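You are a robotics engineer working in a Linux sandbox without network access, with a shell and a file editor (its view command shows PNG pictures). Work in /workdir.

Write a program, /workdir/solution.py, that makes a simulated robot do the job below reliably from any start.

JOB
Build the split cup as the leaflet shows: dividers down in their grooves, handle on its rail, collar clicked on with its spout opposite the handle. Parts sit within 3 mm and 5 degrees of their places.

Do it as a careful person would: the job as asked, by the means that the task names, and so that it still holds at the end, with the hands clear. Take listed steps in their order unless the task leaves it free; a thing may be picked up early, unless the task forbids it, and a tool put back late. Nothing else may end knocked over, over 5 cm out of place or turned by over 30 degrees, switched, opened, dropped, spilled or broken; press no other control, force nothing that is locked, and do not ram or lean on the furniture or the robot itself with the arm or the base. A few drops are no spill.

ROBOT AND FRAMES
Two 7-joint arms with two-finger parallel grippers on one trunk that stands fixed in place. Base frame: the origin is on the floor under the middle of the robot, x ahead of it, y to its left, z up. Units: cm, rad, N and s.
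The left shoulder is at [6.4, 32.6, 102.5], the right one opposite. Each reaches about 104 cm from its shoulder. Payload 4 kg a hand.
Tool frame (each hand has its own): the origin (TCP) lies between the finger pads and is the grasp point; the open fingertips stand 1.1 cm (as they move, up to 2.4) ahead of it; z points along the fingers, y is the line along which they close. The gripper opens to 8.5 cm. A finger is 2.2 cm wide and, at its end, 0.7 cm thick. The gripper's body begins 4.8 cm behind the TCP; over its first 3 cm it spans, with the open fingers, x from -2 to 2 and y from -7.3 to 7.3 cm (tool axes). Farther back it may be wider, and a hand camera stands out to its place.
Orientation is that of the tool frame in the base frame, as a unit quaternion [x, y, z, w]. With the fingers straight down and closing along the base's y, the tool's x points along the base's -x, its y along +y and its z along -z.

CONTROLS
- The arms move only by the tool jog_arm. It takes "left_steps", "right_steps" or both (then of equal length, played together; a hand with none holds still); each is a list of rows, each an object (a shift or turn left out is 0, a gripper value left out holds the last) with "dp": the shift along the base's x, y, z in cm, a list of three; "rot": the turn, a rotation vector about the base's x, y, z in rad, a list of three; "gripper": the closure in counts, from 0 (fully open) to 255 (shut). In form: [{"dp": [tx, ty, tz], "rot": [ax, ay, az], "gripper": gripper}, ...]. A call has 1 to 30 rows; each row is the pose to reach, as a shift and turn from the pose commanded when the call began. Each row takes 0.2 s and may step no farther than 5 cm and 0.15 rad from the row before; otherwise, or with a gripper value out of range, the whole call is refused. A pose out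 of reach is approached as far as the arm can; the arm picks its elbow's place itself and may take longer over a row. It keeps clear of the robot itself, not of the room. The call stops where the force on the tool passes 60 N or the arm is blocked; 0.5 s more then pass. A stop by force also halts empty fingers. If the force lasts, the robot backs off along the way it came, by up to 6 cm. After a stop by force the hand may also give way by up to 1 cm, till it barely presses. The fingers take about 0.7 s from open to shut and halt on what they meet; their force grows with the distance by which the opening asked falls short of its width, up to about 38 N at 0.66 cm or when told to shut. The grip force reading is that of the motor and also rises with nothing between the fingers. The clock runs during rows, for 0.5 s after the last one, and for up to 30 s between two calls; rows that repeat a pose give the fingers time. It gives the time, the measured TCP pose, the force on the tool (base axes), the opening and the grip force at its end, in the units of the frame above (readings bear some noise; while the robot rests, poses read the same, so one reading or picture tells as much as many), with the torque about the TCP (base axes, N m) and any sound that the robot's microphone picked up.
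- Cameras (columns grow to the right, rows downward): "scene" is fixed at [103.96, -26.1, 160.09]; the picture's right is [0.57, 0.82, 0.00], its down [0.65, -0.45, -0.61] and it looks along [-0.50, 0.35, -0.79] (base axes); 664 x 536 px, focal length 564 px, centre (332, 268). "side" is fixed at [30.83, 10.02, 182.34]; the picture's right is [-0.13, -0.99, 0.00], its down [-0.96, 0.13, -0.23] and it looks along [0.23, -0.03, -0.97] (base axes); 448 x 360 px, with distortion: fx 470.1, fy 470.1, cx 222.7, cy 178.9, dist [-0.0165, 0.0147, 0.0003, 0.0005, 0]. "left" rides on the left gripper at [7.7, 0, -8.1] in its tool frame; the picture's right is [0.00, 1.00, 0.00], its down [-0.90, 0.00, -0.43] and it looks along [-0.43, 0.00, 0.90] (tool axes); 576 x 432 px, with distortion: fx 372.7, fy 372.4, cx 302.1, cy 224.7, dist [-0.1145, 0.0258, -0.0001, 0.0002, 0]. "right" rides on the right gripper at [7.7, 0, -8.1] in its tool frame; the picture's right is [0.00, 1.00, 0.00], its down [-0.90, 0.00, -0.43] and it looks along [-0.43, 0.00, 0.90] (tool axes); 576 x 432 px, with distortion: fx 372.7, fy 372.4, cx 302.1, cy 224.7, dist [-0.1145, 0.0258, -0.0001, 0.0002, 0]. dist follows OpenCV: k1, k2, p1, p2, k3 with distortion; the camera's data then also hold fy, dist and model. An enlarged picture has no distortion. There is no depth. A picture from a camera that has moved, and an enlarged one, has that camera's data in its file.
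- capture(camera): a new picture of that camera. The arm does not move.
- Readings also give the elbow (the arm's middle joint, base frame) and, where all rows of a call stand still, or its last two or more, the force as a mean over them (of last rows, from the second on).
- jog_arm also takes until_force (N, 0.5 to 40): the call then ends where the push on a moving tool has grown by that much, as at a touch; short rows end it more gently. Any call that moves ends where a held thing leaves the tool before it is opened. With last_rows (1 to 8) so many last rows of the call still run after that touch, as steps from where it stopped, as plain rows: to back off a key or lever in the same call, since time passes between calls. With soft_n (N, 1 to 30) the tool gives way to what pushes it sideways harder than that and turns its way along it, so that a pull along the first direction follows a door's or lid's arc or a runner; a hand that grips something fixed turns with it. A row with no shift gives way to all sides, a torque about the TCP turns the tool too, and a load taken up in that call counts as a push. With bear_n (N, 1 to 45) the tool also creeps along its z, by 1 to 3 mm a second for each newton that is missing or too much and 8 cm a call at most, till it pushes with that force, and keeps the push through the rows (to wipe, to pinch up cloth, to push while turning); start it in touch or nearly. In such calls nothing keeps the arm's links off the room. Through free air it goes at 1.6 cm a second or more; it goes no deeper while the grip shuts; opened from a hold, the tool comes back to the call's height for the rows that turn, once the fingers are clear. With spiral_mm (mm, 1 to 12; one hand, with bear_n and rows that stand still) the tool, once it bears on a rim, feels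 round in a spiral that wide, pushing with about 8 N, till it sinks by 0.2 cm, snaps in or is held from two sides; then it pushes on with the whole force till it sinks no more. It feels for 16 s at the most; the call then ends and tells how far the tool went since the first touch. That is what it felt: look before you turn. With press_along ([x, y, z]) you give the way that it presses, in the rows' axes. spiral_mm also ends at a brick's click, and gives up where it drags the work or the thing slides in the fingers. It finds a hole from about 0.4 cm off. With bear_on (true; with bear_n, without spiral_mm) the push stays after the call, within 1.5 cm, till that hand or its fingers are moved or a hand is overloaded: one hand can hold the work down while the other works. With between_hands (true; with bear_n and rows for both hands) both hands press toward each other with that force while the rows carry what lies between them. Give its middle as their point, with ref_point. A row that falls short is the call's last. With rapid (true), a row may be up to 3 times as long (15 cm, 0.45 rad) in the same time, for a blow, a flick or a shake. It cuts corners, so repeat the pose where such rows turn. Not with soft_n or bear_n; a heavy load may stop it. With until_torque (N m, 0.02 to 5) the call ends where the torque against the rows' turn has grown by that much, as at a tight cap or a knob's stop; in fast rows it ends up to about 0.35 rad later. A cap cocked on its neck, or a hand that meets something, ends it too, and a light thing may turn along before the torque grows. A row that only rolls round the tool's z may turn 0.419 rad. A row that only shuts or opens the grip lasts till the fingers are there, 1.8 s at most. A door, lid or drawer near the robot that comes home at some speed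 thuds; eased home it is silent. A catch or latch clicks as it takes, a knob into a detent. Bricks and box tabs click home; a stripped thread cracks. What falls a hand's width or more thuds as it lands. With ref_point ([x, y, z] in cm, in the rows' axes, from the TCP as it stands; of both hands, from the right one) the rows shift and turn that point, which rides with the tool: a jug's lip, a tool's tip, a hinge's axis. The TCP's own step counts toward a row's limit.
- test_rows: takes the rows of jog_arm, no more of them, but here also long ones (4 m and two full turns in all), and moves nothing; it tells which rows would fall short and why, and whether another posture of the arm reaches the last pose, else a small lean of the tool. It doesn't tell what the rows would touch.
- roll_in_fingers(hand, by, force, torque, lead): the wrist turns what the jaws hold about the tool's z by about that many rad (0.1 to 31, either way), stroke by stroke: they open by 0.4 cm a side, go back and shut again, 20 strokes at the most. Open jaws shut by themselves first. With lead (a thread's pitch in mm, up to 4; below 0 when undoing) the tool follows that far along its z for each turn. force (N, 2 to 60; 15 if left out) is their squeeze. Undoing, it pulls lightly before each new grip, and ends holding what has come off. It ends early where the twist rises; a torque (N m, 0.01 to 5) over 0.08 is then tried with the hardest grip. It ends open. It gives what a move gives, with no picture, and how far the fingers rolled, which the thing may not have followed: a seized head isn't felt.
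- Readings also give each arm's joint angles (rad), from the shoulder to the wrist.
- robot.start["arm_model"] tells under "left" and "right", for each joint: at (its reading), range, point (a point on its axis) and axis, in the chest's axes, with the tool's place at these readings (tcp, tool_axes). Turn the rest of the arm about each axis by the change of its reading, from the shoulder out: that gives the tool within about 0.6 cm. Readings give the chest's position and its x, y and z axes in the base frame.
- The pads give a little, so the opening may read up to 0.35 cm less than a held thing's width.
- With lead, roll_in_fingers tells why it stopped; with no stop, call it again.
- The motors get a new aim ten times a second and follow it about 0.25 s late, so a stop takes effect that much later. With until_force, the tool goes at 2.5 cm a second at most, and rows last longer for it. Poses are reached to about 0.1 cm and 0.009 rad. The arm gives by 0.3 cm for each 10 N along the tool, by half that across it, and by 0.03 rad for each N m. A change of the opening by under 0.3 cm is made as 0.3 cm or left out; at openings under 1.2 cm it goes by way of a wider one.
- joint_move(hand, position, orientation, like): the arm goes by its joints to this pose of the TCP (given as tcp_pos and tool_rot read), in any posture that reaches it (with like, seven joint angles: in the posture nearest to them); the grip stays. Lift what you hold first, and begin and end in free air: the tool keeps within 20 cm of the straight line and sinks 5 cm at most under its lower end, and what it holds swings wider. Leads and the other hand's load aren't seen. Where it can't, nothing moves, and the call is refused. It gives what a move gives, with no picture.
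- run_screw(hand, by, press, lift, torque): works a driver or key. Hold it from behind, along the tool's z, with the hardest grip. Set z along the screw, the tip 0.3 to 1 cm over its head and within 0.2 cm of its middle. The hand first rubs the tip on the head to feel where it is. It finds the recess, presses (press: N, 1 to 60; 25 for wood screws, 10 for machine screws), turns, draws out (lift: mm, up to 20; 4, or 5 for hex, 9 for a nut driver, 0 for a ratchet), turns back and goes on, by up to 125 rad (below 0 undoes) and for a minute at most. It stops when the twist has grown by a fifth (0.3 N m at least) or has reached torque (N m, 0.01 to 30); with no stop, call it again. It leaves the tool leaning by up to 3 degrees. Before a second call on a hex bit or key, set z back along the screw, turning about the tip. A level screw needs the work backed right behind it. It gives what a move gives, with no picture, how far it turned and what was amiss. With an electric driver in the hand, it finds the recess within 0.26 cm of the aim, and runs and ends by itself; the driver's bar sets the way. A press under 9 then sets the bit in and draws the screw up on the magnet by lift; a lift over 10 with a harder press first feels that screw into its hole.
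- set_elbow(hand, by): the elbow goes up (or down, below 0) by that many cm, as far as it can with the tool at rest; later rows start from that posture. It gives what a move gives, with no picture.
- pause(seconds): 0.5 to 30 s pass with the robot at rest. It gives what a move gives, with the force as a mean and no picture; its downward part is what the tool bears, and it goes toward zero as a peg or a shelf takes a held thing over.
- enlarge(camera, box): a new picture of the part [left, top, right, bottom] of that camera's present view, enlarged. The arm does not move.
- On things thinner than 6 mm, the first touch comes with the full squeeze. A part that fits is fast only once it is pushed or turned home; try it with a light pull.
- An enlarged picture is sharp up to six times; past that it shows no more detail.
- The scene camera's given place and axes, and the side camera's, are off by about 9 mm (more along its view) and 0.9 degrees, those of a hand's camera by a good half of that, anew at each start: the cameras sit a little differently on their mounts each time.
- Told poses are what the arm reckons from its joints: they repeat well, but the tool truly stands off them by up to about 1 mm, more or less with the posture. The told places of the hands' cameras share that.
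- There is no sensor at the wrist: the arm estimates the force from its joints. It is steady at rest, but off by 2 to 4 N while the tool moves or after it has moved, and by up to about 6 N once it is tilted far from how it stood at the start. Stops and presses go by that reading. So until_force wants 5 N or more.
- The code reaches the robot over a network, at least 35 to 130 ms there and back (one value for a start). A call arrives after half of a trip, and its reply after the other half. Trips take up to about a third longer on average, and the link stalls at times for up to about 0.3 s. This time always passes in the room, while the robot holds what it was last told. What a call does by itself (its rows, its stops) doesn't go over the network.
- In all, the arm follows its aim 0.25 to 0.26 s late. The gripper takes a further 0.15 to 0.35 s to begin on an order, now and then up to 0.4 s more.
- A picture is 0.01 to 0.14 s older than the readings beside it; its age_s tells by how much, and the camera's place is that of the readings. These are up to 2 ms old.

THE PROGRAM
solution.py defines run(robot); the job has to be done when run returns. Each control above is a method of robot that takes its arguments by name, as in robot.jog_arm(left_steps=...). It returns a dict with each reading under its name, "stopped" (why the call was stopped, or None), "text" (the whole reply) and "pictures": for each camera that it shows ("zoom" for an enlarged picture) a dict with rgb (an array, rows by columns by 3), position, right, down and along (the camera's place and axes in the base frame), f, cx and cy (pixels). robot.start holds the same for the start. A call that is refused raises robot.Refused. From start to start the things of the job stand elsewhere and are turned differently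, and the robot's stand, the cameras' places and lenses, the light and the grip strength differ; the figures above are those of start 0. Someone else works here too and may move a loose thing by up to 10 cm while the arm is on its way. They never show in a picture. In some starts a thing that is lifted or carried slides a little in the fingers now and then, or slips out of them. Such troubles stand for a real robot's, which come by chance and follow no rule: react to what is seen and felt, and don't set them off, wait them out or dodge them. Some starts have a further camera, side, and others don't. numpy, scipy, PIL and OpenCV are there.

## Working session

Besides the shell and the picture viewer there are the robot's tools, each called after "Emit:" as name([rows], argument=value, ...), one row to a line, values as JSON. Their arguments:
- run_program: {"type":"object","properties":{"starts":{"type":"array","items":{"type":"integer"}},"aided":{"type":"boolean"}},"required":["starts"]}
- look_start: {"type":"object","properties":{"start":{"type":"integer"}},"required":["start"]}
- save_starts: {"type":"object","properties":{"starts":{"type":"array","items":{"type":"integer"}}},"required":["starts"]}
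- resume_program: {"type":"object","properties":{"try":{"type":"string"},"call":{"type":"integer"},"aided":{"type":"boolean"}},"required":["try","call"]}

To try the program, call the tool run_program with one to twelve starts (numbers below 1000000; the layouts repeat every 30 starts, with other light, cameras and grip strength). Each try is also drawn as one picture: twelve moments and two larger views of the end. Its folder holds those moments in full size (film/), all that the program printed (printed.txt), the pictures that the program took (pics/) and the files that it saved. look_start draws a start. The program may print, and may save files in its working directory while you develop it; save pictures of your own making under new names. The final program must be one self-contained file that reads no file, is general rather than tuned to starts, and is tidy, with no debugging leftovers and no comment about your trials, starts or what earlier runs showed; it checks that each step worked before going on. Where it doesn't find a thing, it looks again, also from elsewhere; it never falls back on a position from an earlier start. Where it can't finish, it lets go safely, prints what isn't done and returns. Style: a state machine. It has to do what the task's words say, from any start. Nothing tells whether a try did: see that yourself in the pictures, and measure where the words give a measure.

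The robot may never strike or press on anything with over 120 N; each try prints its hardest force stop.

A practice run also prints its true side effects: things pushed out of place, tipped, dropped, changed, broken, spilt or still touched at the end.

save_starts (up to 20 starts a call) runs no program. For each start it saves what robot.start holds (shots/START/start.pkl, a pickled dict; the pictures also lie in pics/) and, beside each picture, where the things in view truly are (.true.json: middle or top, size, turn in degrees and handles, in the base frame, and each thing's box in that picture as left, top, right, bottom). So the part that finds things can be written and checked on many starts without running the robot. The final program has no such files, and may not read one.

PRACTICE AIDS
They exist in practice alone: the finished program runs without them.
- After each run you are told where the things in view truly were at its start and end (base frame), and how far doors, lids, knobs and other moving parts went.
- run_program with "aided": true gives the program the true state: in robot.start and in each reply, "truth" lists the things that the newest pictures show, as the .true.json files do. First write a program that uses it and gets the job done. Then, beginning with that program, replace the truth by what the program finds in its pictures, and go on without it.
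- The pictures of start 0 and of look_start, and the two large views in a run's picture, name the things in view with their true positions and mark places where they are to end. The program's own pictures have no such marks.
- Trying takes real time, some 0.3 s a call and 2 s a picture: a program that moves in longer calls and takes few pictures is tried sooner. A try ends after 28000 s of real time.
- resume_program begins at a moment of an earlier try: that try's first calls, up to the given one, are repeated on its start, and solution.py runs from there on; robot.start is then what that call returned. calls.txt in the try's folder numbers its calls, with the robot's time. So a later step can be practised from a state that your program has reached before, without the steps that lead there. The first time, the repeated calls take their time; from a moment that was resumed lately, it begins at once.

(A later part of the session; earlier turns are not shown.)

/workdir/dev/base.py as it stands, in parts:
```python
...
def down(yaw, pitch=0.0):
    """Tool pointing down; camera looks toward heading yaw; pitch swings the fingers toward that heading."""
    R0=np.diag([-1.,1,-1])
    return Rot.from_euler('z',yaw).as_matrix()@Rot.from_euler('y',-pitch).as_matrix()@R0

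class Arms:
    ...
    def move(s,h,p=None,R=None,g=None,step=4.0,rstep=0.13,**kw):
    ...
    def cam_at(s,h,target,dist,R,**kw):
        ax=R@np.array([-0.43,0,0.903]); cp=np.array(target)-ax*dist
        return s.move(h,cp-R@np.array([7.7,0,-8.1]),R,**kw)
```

```bash
cd /workdir; ls -R runs/003_start0; cat runs/003_start0/calls.txt | cut -c1-200; cat > dev/mont.py <<'E'
import sys
from PIL import Image, ImageDraw
def mont(files,out,cols=2,scale=1.0,label=True):
    ims=[Image.open(f).convert('RGB') for f in files]
    w=int(max(i.width for i in ims)*scale); h=int(max(i.height for i in ims)*scale)
    rows=(len(ims)+cols-1)//cols
    W=Image.new('RGB',(cols*w,rows*h))
    for k,i in enumerate(ims):
        i=i.resize((int(i.width*scale),int(i.height*scale)),Image.LANCZOS)
        if label: ImageDraw.Draw(i).text((3,3),'/'.join(files[k].split('/')[-3:]),fill=(255,255,0))
        W.paste(i,((k%cols)*w,(k//cols)*h))
    W.save(out)
if __name__=='__main__':
    mont(sys.argv[4:],sys.argv[1],int(sys.argv[2]),float(sys.argv[3]))
E
python3 dev/mont.py /tmp/m.png 3 1.0 $(ls runs/003_start0/pics/*.png | grep -v 000_)
```

```text
runs/003_start0:
calls.txt
film
film.png
pics
printed.txt
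solution.py

runs/003_start0/film:
00_0s.png
01_0s.png
02_0s.png
03_6s.png
04_6s.png
05_6s.png
06_6s.png
07_6s.png
08_6s.png
09_10s.png
10_10s.png
11_10s.png

runs/003_start0/pics:
000_left.json
000_left.png
000_right.json
000_right.png
000_scene.json
000_scene.png
000_side.json
000_side.png
004_right.json
004_right.png
005_zoom.json
005_zoom.png
006_zoom.json
006_zoom.png
007_zoom.json
007_zoom.png
008_zoom.json
008_zoom.png
010_right.json
010_right.png
011_zoom.json
011_zoom.png
013_right.json
013_right.png
014_zoom.json
014_zoom.png
1 1.3 s jog_arm
2 5.5 s jog_arm
3 5.6 s capture
4 5.7 s enlarge
5 5.7 s enlarge
6 5.8 s enlarge
7 5.8 s enlarge
8 8.1 s jog_arm
9 8.2 s capture
10 8.2 s enlarge
11 10.2 s jog_arm
12 10.2 s capture
13 10.3 s enlarge
```

View /tmp/m.png

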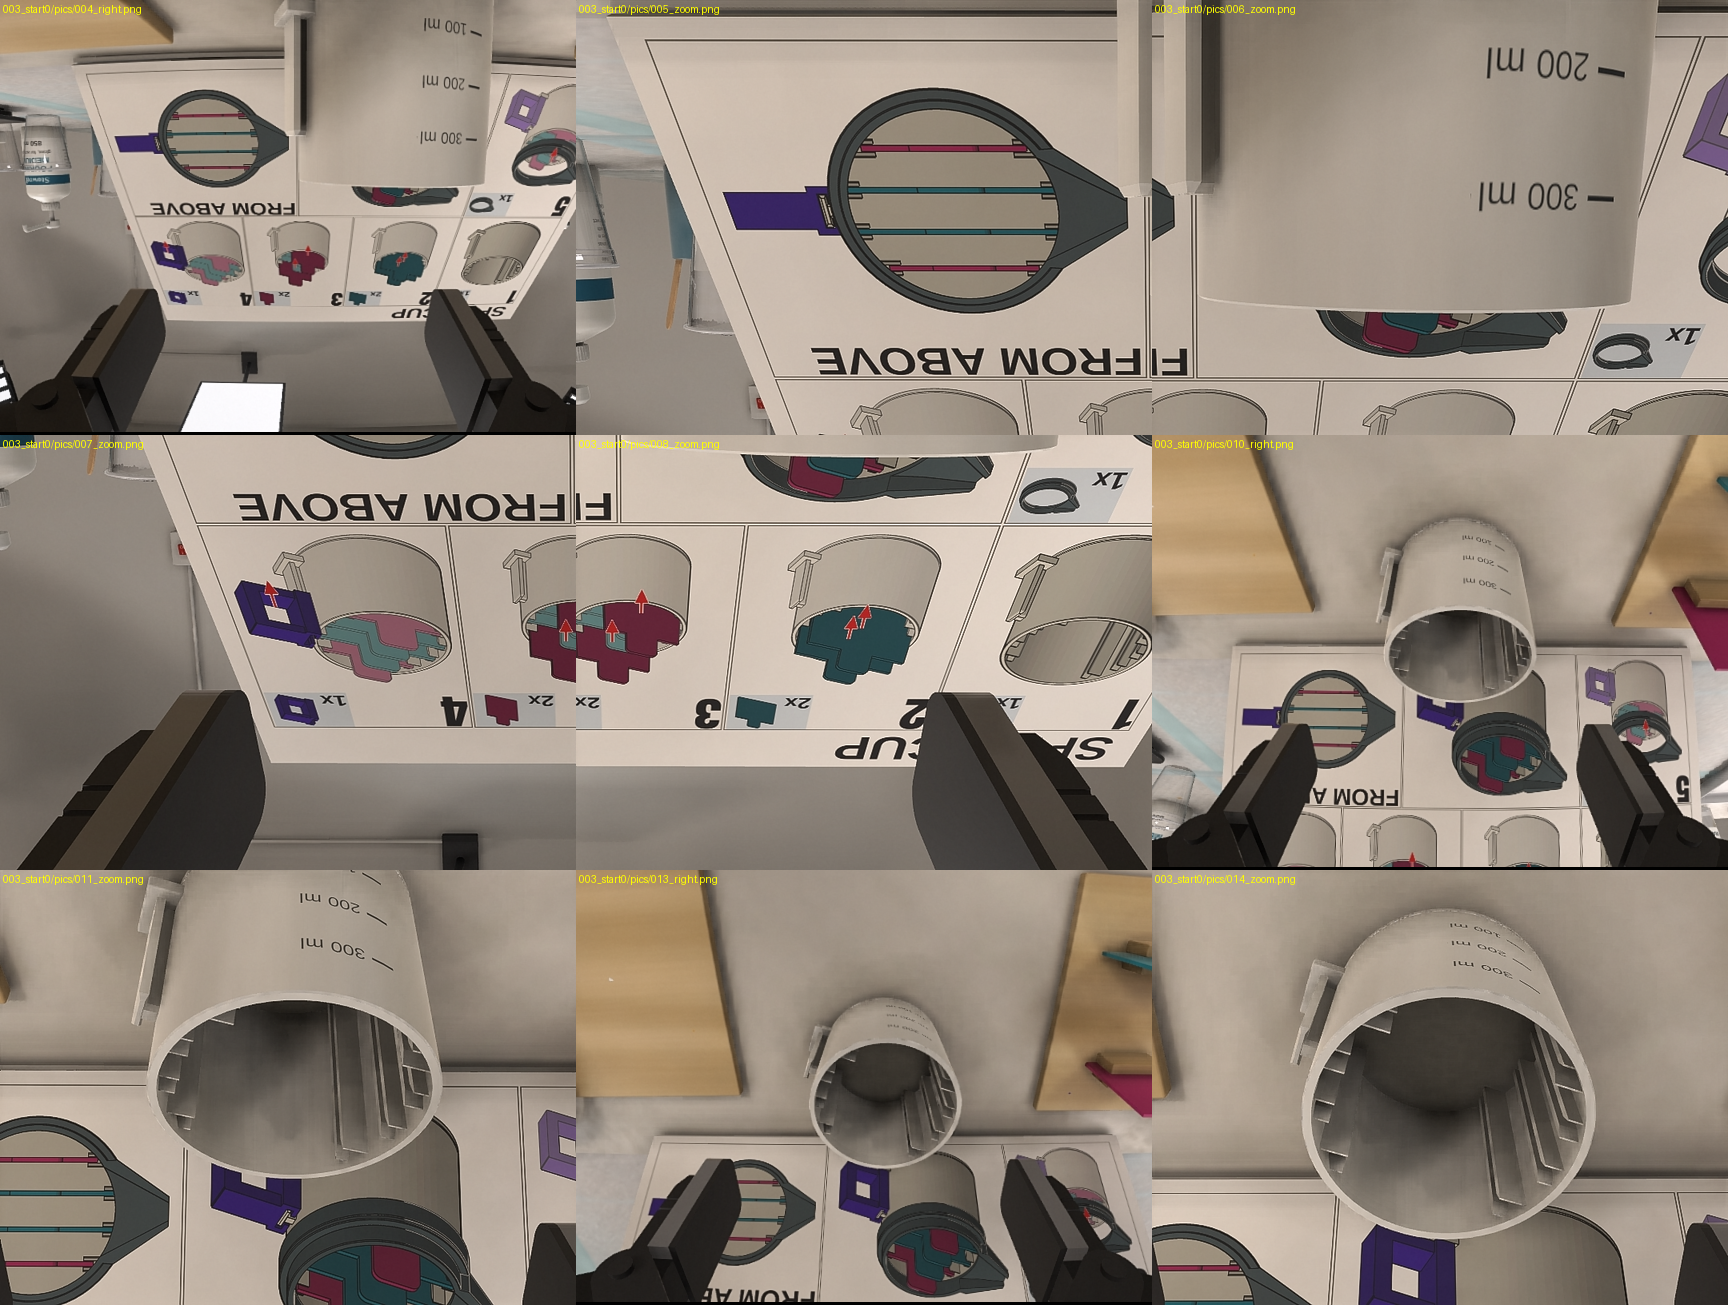

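```bash
cd /workdir; cat dev/base.py > solution.py; cat >> solution.py <<'E'
def run(robot):
    A=Arms(robot)
    T={t['name']:t for t in robot.start['truth']}
    c=np.array(T['white split cup']['centre'])
    D=math.radians
    def z(h,k):
        w=576/k/2; hh=432/k/2
        robot.enlarge(camera=h,box=[302-w,225-hh,302+w,225+hh])
    A.move('left',A.p['left']+[0,15,3])
    A.cam_at('right',[80,c[1]-7,86],40,down(0,D(25)))
    robot.capture(camera='right')
    for b in ([60,100,200,205],[200,100,340,205],[340,100,480,205],[60,230,200,335],[200,230,340,335]):
        robot.enlarge(camera='right',box=b)
    A.cam_at('right',c+[0,0,4.3],20,down(0,D(-25.4)))
    z('right',1.9)
    robot.enlarge(camera='right',box=[180,160,300,250])
    robot.enlarge(camera='right',box=[300,200,420,290])
    h=np.array(T['purple cup handle']['centre'])
    A.cam_at('right',h+[0,0,2.5],20,down(0,D(-25.4)))
    z('right',4)
    A.cam_at('right',h,22,down(0,D(10)))
    z('right',3)
    A.cam_at('right',h,22,down(D(80),D(15)))
    z('right',3)
    A.cam_at('right',h,22,down(D(-80),D(15)))
    z('right',3)
    k=np.array(T['grey spout collar']['centre'])
    A.cam_at('right',k,24,down(0,D(-25.4)))
    z('right',2)
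    A.cam_at('right',k,24,down(0,D(15)))
    z('right',2)
    A.cam_at('right',k,24,down(D(-70),D(25)))
    z('right',2)
    A.cam_at('left',[57.1,30.8,82],24,down(0,D(25)))
    z('left',2)
    A.cam_at('left',[57.2,42.4,82],24,down(0,D(25)))
    z('left',2)
    A.cam_at('left',[57.2,42.4,82],24,down(0,D(-25.4)))
    z('left',3)
E
```

```text
(no output)
```

Emit:
run_program(starts=[0], aided=true)

```text
start 0: the program ran to its end; ended at 36 s after 32 calls; force stops 0; side effects: none; picture: runs/004_start0/film.png
truly, at the start (base frame, cm): white split cup middle [65.1, 11.1, 80.2], turned -109.0 degrees; narrow pink divider middle [57.2, 42.4, 82.2], turned -90.0 degrees; wide teal divider middle [57.1, 30.8, 82.2], turned -90.0 degrees; wide teal divider middle [65.7, 42.4, 82.2], turned -90.0 degrees; narrow pink divider middle [65.6, 30.8, 82.2], turned -90.0 degrees; purple cup handle middle [55.7, -16.7, 79.4], turned -80.0 degrees; grey spout collar middle [67.2, -19.9, 78.2], turned -25.0 degrees; divider stand middle [61.1, 36.6, 77.6], turned -90.0 degrees; cup parts board middle [59.7, -12.1, 76.4], turned -89.0 degrees
truly, at the end (base frame, cm): white split cup middle [65.1, 11.1, 80.2], turned -109.0 degrees; narrow pink divider middle [57.2, 42.4, 82.2], turned -90.0 degrees; wide teal divider middle [57.1, 30.8, 82.2], turned -90.0 degrees; wide teal divider middle [65.7, 42.4, 82.2], turned -90.0 degrees; narrow pink divider middle [65.6, 30.8, 82.2], turned -90.0 degrees; purple cup handle middle [55.7, -16.7, 79.4], turned -80.0 degrees; grey spout collar middle [67.2, -19.9, 78.2], turned -25.0 degrees; divider stand middle [61.1, 36.6, 77.6], turned -90.0 degrees; cup parts board middle [59.7, -12.1, 76.4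], turned -89.0 degrees; copper stir stick middle [96.6, 37.4, 83.1], turned -169.0 degrees; split cup leaflet middle [82.5, 12.0, 89.5], turned -90.0 degrees; kitchen scale tare button middle [78.9, -45.5, 78.1], slid to -0.0 (shut 0.0, open 0.2); copper paint cup middle [96.9, 35.5, 80.6], turned -90.0 degrees; kitchen scale middle [87.5, -40.0, 77.1], turned -90.0 degrees; teal stir stick middle [97.3, 27.4, 83.1], turned 176.0 degrees; white stir stick middle [97.4, -14.8, 82.5], turned -103.0 degrees
truly, parts that move: kitchen scale tare button slides from 0 (shut) to 2 (open) mm: -0 at the start, -0 to -0 on the way, -0 at the end
```

```bash
cd /workdir; F=($(ls runs/004_start0/pics/*zoom.png)); echo ${#F[@]}; python3 dev/mont.py /tmp/m.png 3 1.0 ${F[@]:0:8};  python3 dev/mont.py /tmp/m2.png 3 1.0 ${F[@]:8:10}
```

```text
18
```

View /tmp/m.png

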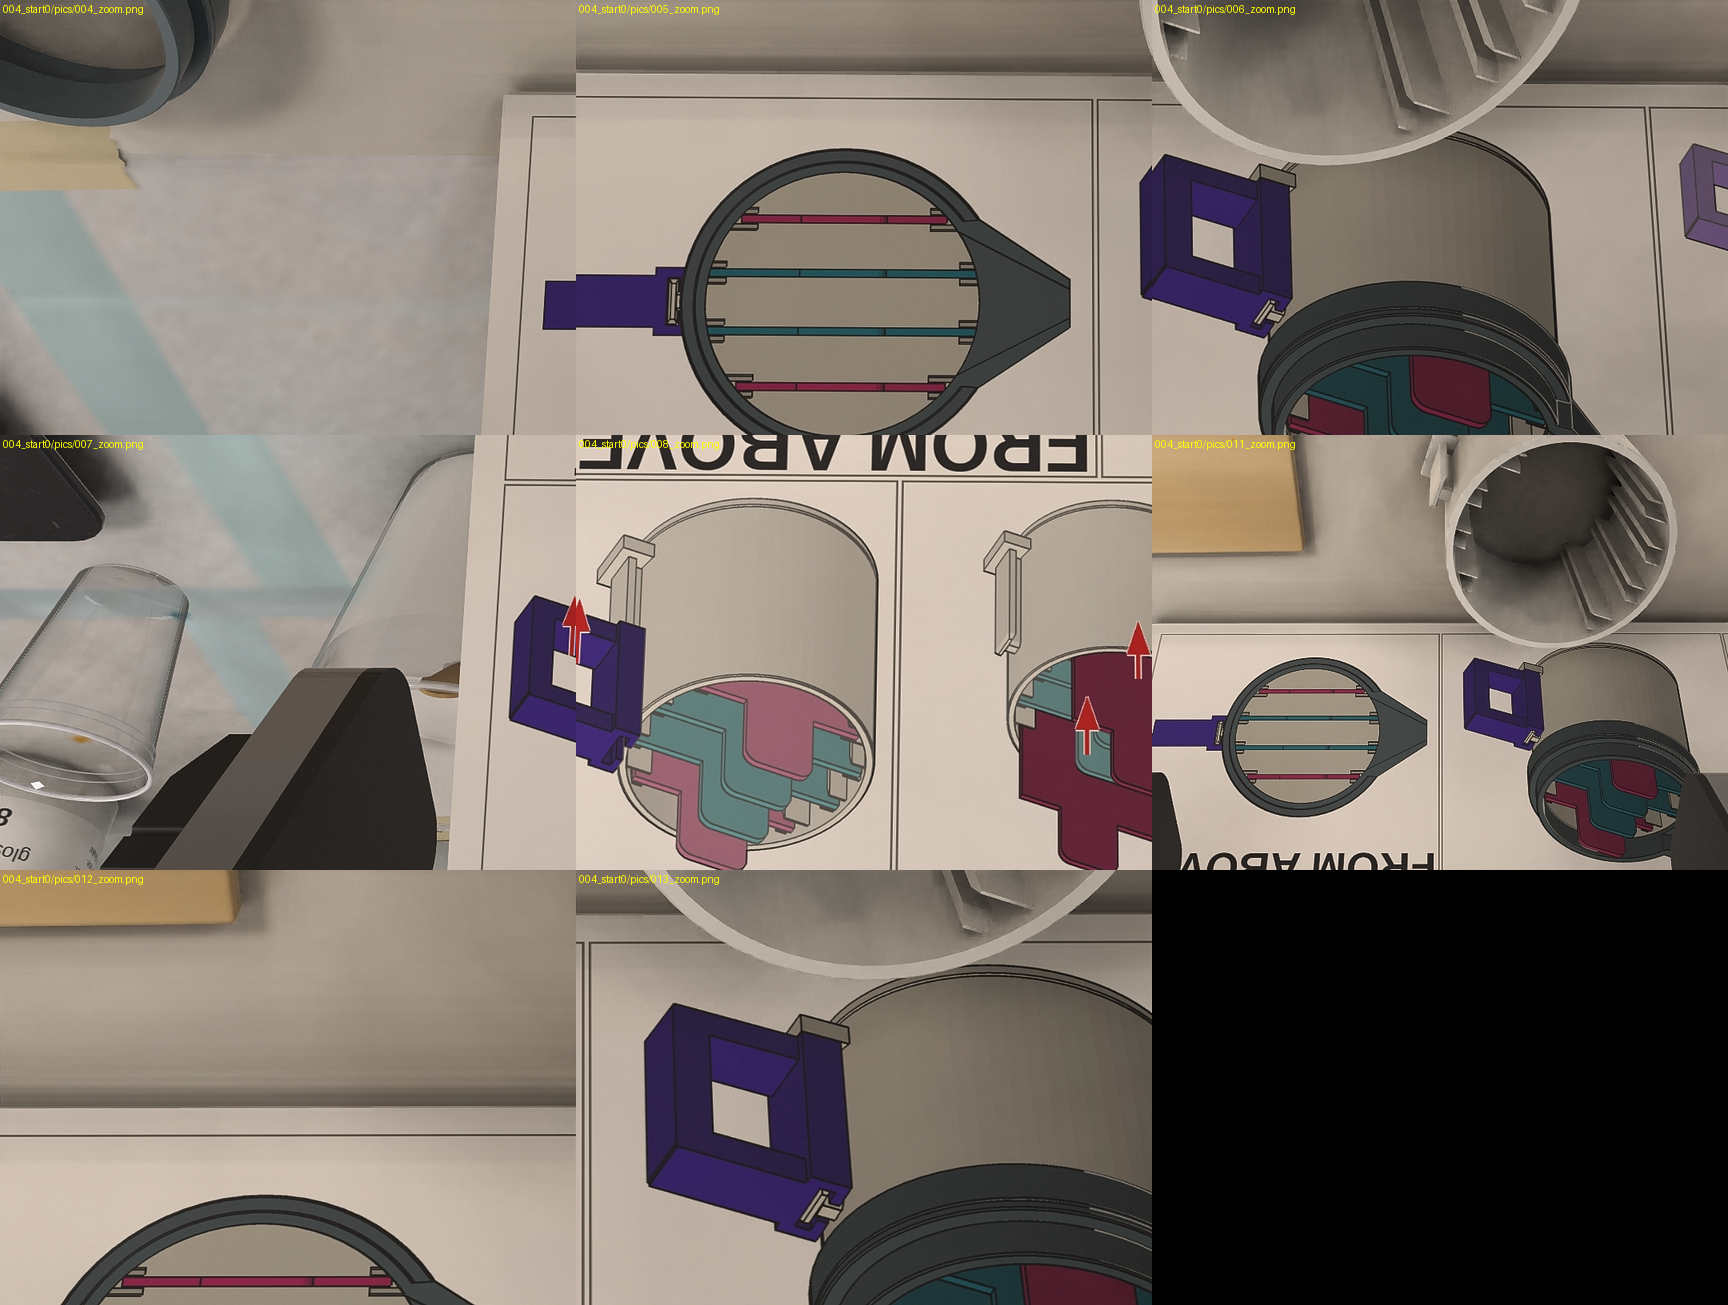

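View /tmp/m2.png

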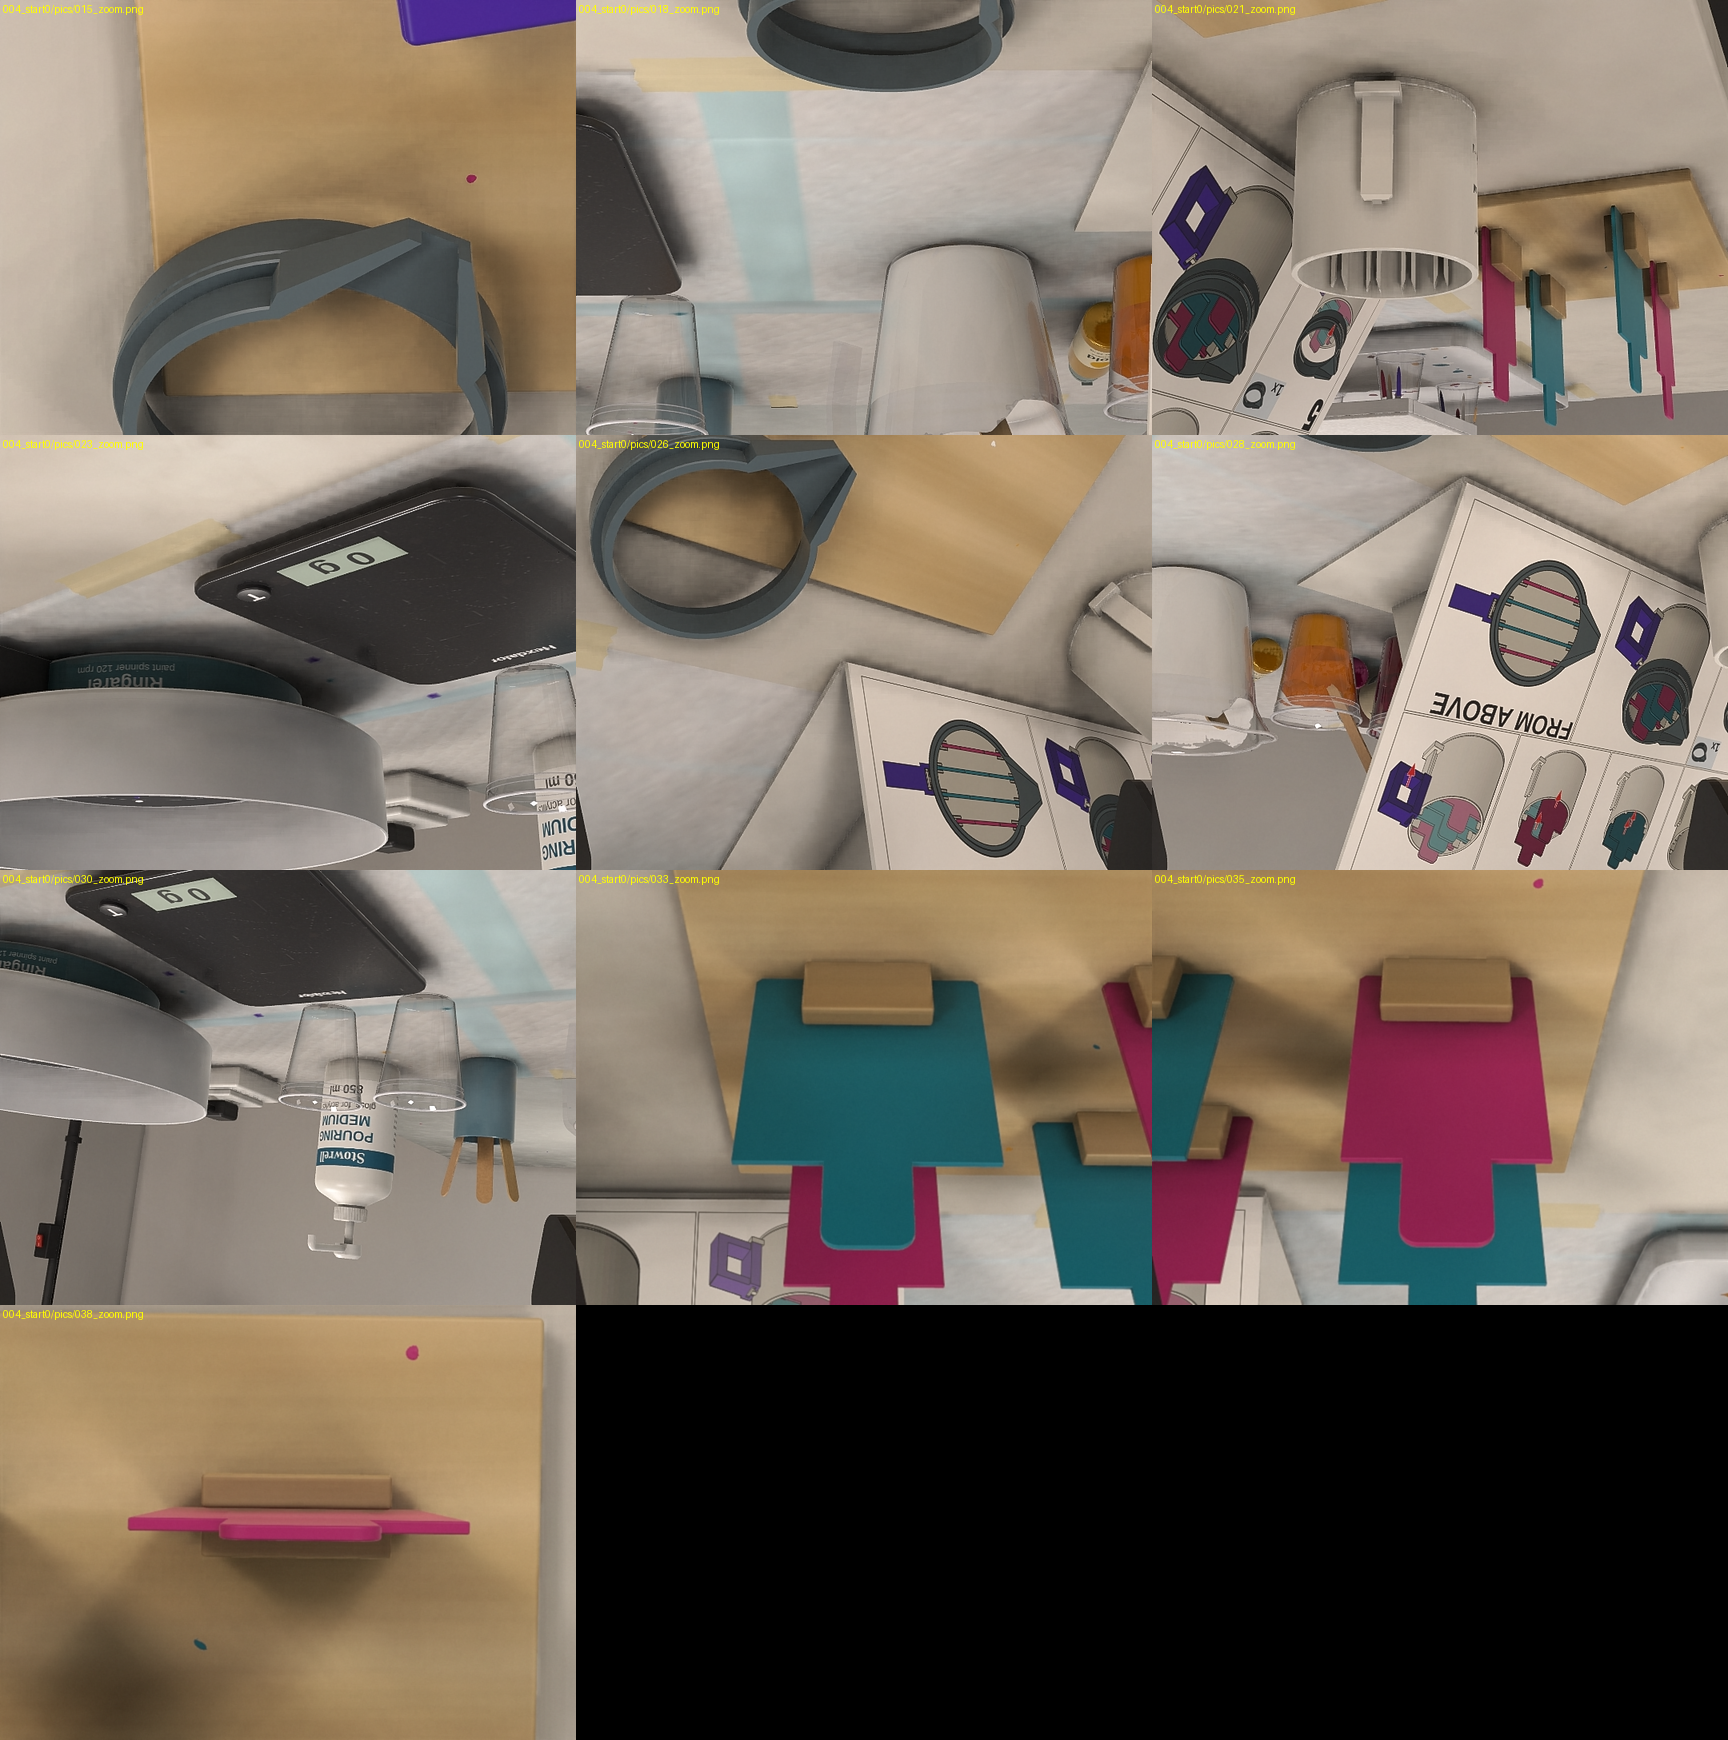

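```bash
cd /workdir; for f in 004 011 015 018 021 033 038; do cat runs/004_start0/pics/${f}_zoom.json; echo; done; cat runs/004_start0/calls.txt | head -20
```

```text
{"position": [49.12, 4.12, 111.47], "right": [-0.0019, 1.0, -0.0042], "down": [0.6387, 0.0044, 0.7695], "along": [0.7696, -0.0012, -0.6387], "f": 1389.0, "cx": 960.0, "cy": 502.0, "age_s": 0.037}
{"position": [54.54, 6.72, 109.36], "right": [0.0041, 1.0, 0.0002], "down": [0.854, -0.0036, 0.5203], "along": [0.5203, -0.0019, -0.854], "f": 687.0, "cx": 288.2, "cy": 216.9, "age_s": 0.04}
{"position": [45.1, -21.12, 106.82], "right": [0.0042, 1.0, 0.0039], "down": [0.8559, -0.0056, 0.5171], "along": [0.5171, 0.0011, -0.8559], "f": 1480.9, "cx": 288.5, "cy": 216.4, "age_s": 0.035}
{"position": [35.2, -21.08, 100.07], "right": [0.002, 1.0, 0.0042], "down": [0.3994, -0.0046, 0.9168], "along": [0.9168, -0.0002, -0.3994], "f": 1105.0, "cx": 288.1, "cy": 216.5, "age_s": 0.035}
{"position": [44.91, -35.5, 98.83], "right": [-0.9343, 0.3565, 0.0058], "down": [0.1211, 0.3019, 0.9456], "along": [0.3354, 0.8841, -0.3253], "f": 1105.0, "cx": 288.1, "cy": 216.5, "age_s": 0.028}
{"position": [38.61, 30.62, 97.31], "right": [-0.005, 1.0, 0.003], "down": [0.6397, 0.0008, 0.7686], "along": [0.7686, 0.0057, -0.6397], "f": 725.6, "cx": 288.1, "cy": 216.9, "age_s": 0.026}
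{"position": [56.44, 42.35, 105.74], "right": [-0.0025, 1.0, -0.0003], "down": [0.9995, 0.0025, 0.0317], "along": [0.0317, -0.0003, -0.9995], "f": 1105.0, "cx": 288.1, "cy": 216.5, "age_s": 0.038}
1 1.4 s jog_arm
2 3.0 s jog_arm
3 3.1 s capture
4 3.1 s enlarge
5 3.2 s enlarge
6 3.2 s enlarge
7 3.3 s enlarge
8 3.4 s enlarge
9 5.3 s jog_arm
10 5.4 s enlarge
11 5.4 s enlarge
12 5.5 s enlarge
13 8.4 s jog_arm
14 8.5 s enlarge
15 10.7 s jog_arm
16 10.7 s enlarge
17 17.1 s jog_arm
18 17.2 s enlarge
19 21.1 s jog_arm
20 21.1 s enlarge
```

```bash
cd /workdir; cat > dev/base.py <<'E'
import numpy as np, cv2, math, time, pickle
from scipy.spatial.transform import Rotation as Rot
D=math.radians
def down(yaw, pitch=0.0):
    R0=np.diag([-1.,1,-1])
    return Rot.from_euler('z',yaw).as_matrix()@Rot.from_euler('y',-pitch).as_matrix()@R0

class Arms:
    def __init__(s,robot):
        s.r=robot; s.last=robot.start; s.head={'left':0.,'right':0.}; s.log=[]
    def pose(s,h):
        return np.array(s.last[h+'_tcp_pos'],float),Rot.from_quat(s.last[h+'_tool_rot']).as_matrix()
    def go(s,h,p=None,yaw=None,pitch=0.,g=None,step=4.0,rstep=0.13,verbose=True,**kw):
        p0,R0=s.pose(h); p=p0 if p is None else np.array(p,float)
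        y0=s.head[h]; yaw=y0 if yaw is None else yaw
        res=Rot.from_matrix(down(y0).T@R0).as_rotvec(); res1=Rot.from_matrix(down(yaw).T@down(yaw,pitch)).as_rotvec()
        n=max(1,int(math.ceil(max(np.linalg.norm(p-p0)/step,math.hypot(yaw-y0,np.linalg.norm(res1-res))/rstep))))
        P=[p0+(p-p0)*i/n for i in range(n+1)]
        Q=[down(y0+(yaw-y0)*i/n)@Rot.from_rotvec(res+(res1-res)*i/n).as_matrix() for i in range(n+1)]
        for a in range(0,n,20):
            rows=[{'dp':(P[i]-P[a]).tolist(),'rot':Rot.from_matrix(Q[i]@Q[a].T).as_rotvec().tolist()} for i in range(a+1,min(n,a+20)+1)]
            if g is not None: rows[0]['gripper']=g
            s.last=s.r.jog_arm(**{h+'_steps':rows},**kw)
            if s.last['stopped']: print('stopped',s.last['stopped']); break
        s.head[h]=yaw
        p1,R1=s.pose(h)
        e=Rot.from_matrix(R1@down(yaw,pitch).T).as_rotvec()
        if verbose: print(h,'go',p.round(1),round(math.degrees(yaw)),round(math.degrees(pitch)),'err',(p1-p).round(2),np.degrees(e).round(2),'q',s.last[h+'_joint angles'],'F',s.last[h+'_wrist_force'],'t',s.last['t'])
        if np.linalg.norm(p1-p)>0.5 or np.linalg.norm(e)>0.03: print([l for l in s.last['text'].split('\n') if not l.startswith(('left_','right_','chest'))])
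        return s.last
    def cam_at(s,h,target,dist,yaw,pitch,**kw):
        R=down(yaw,pitch)
        ax=R@np.array([-0.43,0,0.903]); cp=np.array(target)-ax*dist
        return s.go(h,cp-R@np.array([7.7,0,-8.1]),yaw,pitch,**kw)
    def shot(s,h,tag='',box=None,zoom=None,at=(302,225)):
        if zoom: box=[at[0]-288/zoom,at[1]-216/zoom,at[0]+288/zoom,at[1]+216/zoom]
        r=s.r.capture(camera=h) if box is None else s.r.enlarge(camera=h,box=box)
        pic=dict(list(r['pictures'].values())[0]); pic['hand']=h; pic['tag']=tag
        if h in s.head: pic['tool']=s.pose(h); pic['q']=s.last[h+'_joint angles']; pic['gap']=s.last[h+'_finger_gap']
        pic['truth']=r.get('truth')
        s.log.append(pic); return r
    def save(s): pickle.dump(s.log,open('log.pkl','wb'))
E
cat dev/base.py > solution.py; cat >> solution.py <<'E'
def run(robot):
    A=Arms(robot)
    T={t['name']:t for t in robot.start['truth']}
    c=np.array(T['white split cup']['centre']); cy=D(T['white split cup']['yaw'])
    c=c-0.55*np.array([math.cos(cy),math.sin(cy),0]); c[2]=84.5
    A.go('right',[45,-30,108])
    for y in (0,-30,45,90,135,180,225,270,300):
        A.cam_at('left',c,22,D(y),0)
        r=A.shot('left','cup'); A.shot('left','cupz',zoom=2)
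    print(r.keys(), r['text'])
    A.cam_at('left',c,18,D(180),D(-25.4)); A.shot('left','cup'); A.shot('left','cuptop',zoom=2)
    for at in ((302-60,225-45),(302+60,225-45),(302-60,225+45),(302+60,225+45)): A.shot('left','cuptop4',zoom=4,at=at)
    A.cam_at('left',c,30,D(90),D(20)); A.shot('left','cup'); A.shot('left','cupz',zoom=2.5)
    A.cam_at('left',c,30,D(0),D(20)); A.shot('left','cup'); A.shot('left','cupz',zoom=2.5)
    p=c+[0,0,12]
    A.go('left',p,D(90))
    for k in range(4): A.go('left',p,D(90))
    for d in ([.05,0,0],[.1,0,0],[.1,.05,0],[.1,.1,0],[0,0,0],[0,0,0],[0,0,-1],[0,0,-2],[0,0,-5],[0,0,-5]): A.go('left',p+d,D(90))
    for g in (0,100,200,220,230,240,255,0):
        A.go('left',p,D(90),g=g,verbose=False); A.last=robot.pause(seconds=1); print(g,A.last['left_finger_gap'],A.last['left_gripper_force'])
        if g in(100,255,0): A.shot('left','fing')
    A.save()
E
```

```text
(no output)
```

Emit:
run_program(starts=[1], aided=true)

```text
start 1: the program crashed; ended at 30 s after 39 calls; force stops 0; side effects: none; picture: runs/005_start1/film.png
truly, at the start (base frame, cm): white split cup middle [62.2, 8.4, 80.2], turned 125.0 degrees; narrow pink divider middle [56.8, 37.5, 82.2], turned -87.0 degrees; wide teal divider middle [57.3, 25.9, 82.2], turned -87.0 degrees; wide teal divider middle [65.3, 37.9, 82.2], turned -87.0 degrees; narrow pink divider middle [65.8, 26.3, 82.2], turned -87.0 degrees; purple cup handle middle [67.8, -6.9, 79.4], turned -40.0 degrees; grey spout collar middle [63.2, -25.9, 78.2], turned 71.0 degrees; divider stand middle [61.0, 31.9, 77.6], turned -87.0 degrees; cup parts board middle [61.2, -17.3, 76.4], turned -89.0 degrees; split cup leaflet middle [82.5, 7.0, 89.5], turned -90.0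 degrees
truly, at the end (base frame, cm): white split cup middle [62.2, 8.4, 80.2], turned 125.0 degrees; narrow pink divider middle [56.8, 37.5, 82.2], turned -87.0 degrees; wide teal divider middle [57.3, 25.9, 82.2], turned -87.0 degrees; wide teal divider middle [65.3, 37.9, 82.2], turned -87.0 degrees; narrow pink divider middle [65.8, 26.3, 82.2], turned -87.0 degrees; purple cup handle middle [67.8, -6.9, 79.4], turned -40.0 degrees; grey spout collar middle [63.2, -25.9, 78.2], turned 71.0 degrees; split cup leaflet middle [82.5, 7.0, 89.5], turned -90.0 degrees; cup parts board middle [61.2, -17.3, 76.4], turned -89.0 degrees; divider stand middle [61.0, 31.9, 77.6], turned -87.0 degrees; berry paint cup middle [97.6, 1.1, 80.6], turned -90.0 degrees; gold paint cup middle [98.4, -8.0, 80.6], turned -90.0 degrees; violet paint cup middle [97.6, 10.6, 80.6], turned -90.0 degrees; violet stir stick middle [98.3, 12.4, 83.1], turned 161.0 degrees; white stir stick middle [97.4, -19.8, 82.5], turned -103.0 degrees
 -0.1] t 8.8
left go [62.5  6.2 96.3] 90 0 err [ 0.06 -0.04  0.02] [0.08 0.24 0.  ] q [0.269, 0.892, -0.496, 0.815, 0.38, 1.506, 0.948] F [-1.6, 1.1, 0.8] t 10.9
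left go [63.8  6.7 96.3] 135 0 err [ 0.03  0.06 -0.1 ] [ 0.12 -0.3  -0.18] q [0.312, 0.89, -0.333, 0.778, 0.262, 1.499, 0.243] F [-1.1, -0.1, -1.0] t 13.2
left go [64.3  7.9 96.3] 180 0 err [0.   0.   0.06] [ 0.11 -0.11  0.11] q [0.335, 0.876, -0.204, 0.778, 0.159, 1.496, -0.48] F [-0.1, -1.7, 1.5] t 15.3
left go [63.8  9.2 96.3] 225 0 err [-0.02  0.01  0.01] [-0.17 -0.19 -0.44] q [0.372, 0.833, -0.045, 0.853, 0.033, 1.452, -1.185] F [-1.2, -1.6, -0.2] t 17.4
left go [62.5  9.7 96.3] 270 0 err [ 0.02 -0.06  0.02] [-0.08 -0.24  0.32] q [0.442, 0.792, 0.129, 0.932, -0.094, 1.419, -1.915] F [-1.1, 1.3, 0.0] t 19.5
left go [61.6  9.5 96.3] 300 0 err [ 0.01  0.04 -0.04] [-0.14  0.21  0.16] q [0.485, 0.777, 0.208, 0.969, -0.15, 1.412, -2.409] F [-0.9, 1.0, 0.1] t 21.2
dict_keys(['stopped', 'text', 'taken', 'truth', 'pictures']) taken
left go [59.1  7.9 91.9] 180 -25 err [-0.03  0.15 -0.03] [ 0.36 -0.01 -0.04] q [0.503, 0.546, -0.086, 1.663, 0.503, 0.614, -0.932] F [-0.6, -0.8, 0.4] t 26.1
left go [ 62.5  -3.4 100.6] 90 20 err [-0.97  3.06 -2.31] [-11.63  -2.41  23.56] q [0.557, 1.169, -0.461, 0.106, 0.525, 1.997, 0.581] F [-0.6, -1.1, 1.0] t 29.5
['t: 29.5', 'left hand out of reach, approached as far as the arm can: row 11 (row 11: the arm is stretched; short by 0.7 cm and 0.087 rad)', "left joints allow a turn about the tool's z of: [2.443, -3.665]"]
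Traceback (most recent call last):
  File "solution.py", line 56, in run
    A.cam_at('left',c,30,D(0),D(20)); A.shot('left','cup'); A.shot('left','cupz',zoom=2.5)
    ~~~~~~~~^^^^^^^^^^^^^^^^^^^^^^^^
  File "solution.py", line 34, in cam_at
    return s.go(h,cp-R@np.array([7.7,0,-8.1]),yaw,pitch,**kw)
           ~~~~^^^^^^^^^^^^^^^^^^^^^^^^^^^^^^^^^^^^^^^^^^^^^^
  File "solution.py", line 23, in go
    s.last=s.r.jog_arm(**{h+'_steps':rows},**kw)
           ~~~~~~~~~~~^^^^^^^^^^^^^^^^^^^^^^^^^^
Refused: row 1 steps farther than a row can; nothing moved
```

```bash
ls /workdir/runs/*1
```

```text
calls.txt
film
film.png
pics
printed.txt
solution.py
```

```bash
cd /workdir; head -12 runs/005_start1/printed.txt; ls runs/005_start1/pics | head -80; F=($(ls runs/005_start1/pics/*zoom.png)); python3 dev/mont.py /tmp/m.png 3 1.0 ${F[0]} ${F[2]} ${F[4]} ${F[6]} ${F[9]} ${F[10]} ${F[11]} ${F[12]} ${F[13]}
```

```text
right go [ 45. -30. 108.] 0 0 err [ 0.05  0.09 -0.02] [0. 0. 0.] q [-0.295, 0.227, -0.471, 1.518, 0.103, 1.421, 2.958] F [2.0, 1.2, -2.6] t 2.1
left go [60.8  7.9 96.3] 0 0 err [-0.01  0.04 -0.11] [0.23 0.   0.11] q [0.117, 0.897, -0.824, 0.958, 0.614, 1.499, 2.377] F [-1.0, -0.7, -0.7] t 4.1
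left go [61.   8.8 96.3] -30 0 err [-0.03 -0.08  0.07] [-0.16  0.28 -0.02] q [0.073, 0.923, -0.922, 0.955, 0.684, 1.529, 2.883] F [-1.9, -0.2, -2.4] t 5.9
left go [61.3  6.7 96.3] 45 0 err [-0.04  0.02  0.07] [ 0.15 -0.06  0.18] q [0.194, 0.88, -0.667, 0.906, 0.501, 1.487, 1.649] F [-2.1, 0.7, -0.1] t 8.8
left go [62.5  6.2 96.3] 90 0 err [ 0.06 -0.04  0.02] [0.08 0.24 0.  ] q [0.269, 0.892, -0.496, 0.815, 0.38, 1.506, 0.948] F [-1.6, 1.1, 0.8] t 10.9
left go [63.8  6.7 96.3] 135 0 err [ 0.03  0.06 -0.1 ] [ 0.12 -0.3  -0.18] q [0.312, 0.89, -0.333, 0.778, 0.262, 1.499, 0.243] F [-1.1, -0.1, -1.0] t 13.2
left go [64.3  7.9 96.3] 180 0 err [0.   0.   0.06] [ 0.11 -0.11  0.11] q [0.335, 0.876, -0.204, 0.778, 0.159, 1.496, -0.48] F [-0.1, -1.7, 1.5] t 15.3
left go [63.8  9.2 96.3] 225 0 err [-0.02  0.01  0.01] [-0.17 -0.19 -0.44] q [0.372, 0.833, -0.045, 0.853, 0.033, 1.452, -1.185] F [-1.2, -1.6, -0.2] t 17.4
left go [62.5  9.7 96.3] 270 0 err [ 0.02 -0.06  0.02] [-0.08 -0.24  0.32] q [0.442, 0.792, 0.129, 0.932, -0.094, 1.419, -1.915] F [-1.1, 1.3, 0.0] t 19.5
left go [61.6  9.5 96.3] 300 0 err [ 0.01  0.04 -0.04] [-0.14  0.21  0.16] q [0.485, 0.777, 0.208, 0.969, -0.15, 1.412, -2.409] F [-0.9, 1.0, 0.1] t 21.2
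dict_keys(['stopped', 'text', 'taken', 'truth', 'pictures']) taken
left go [59.1  7.9 91.9] 180 -25 err [-0.03  0.15 -0.03] [ 0.36 -0.01 -0.04] q [0.503, 0.546, -0.086, 1.663, 0.503, 0.614, -0.932] F [-0.6, -0.8, 0.4] t 26.1
000_left.json
000_left.png
000_right.json
000_right.png
000_scene.json
000_scene.png
000_side.json
000_side.png
003_left.json
003_left.png
004_zoom.json
004_zoom.png
007_left.json
007_left.png
008_zoom.json
008_zoom.png
010_left.json
010_left.png
011_zoom.json
011_zoom.png
014_left.json
014_left.png
015_zoom.json
015_zoom.png
017_left.json
017_left.png
018_zoom.json
018_zoom.png
020_left.json
020_left.png
021_zoom.json
021_zoom.png
024_left.json
024_left.png
025_zoom.json
025_zoom.png
027_left.json
027_left.png
028_zoom.json
028_zoom.png
030_left.json
030_left.png
031_zoom.json
031_zoom.png
034_left.json
034_left.png
035_zoom.json
035_zoom.png
036_zoom.json
036_zoom.png
037_zoom.json
037_zoom.png
038_zoom.json
038_zoom.png
039_zoom.json
039_zoom.png
041_left.json
041_left.png
042_zoom.json
042_zoom.png
```

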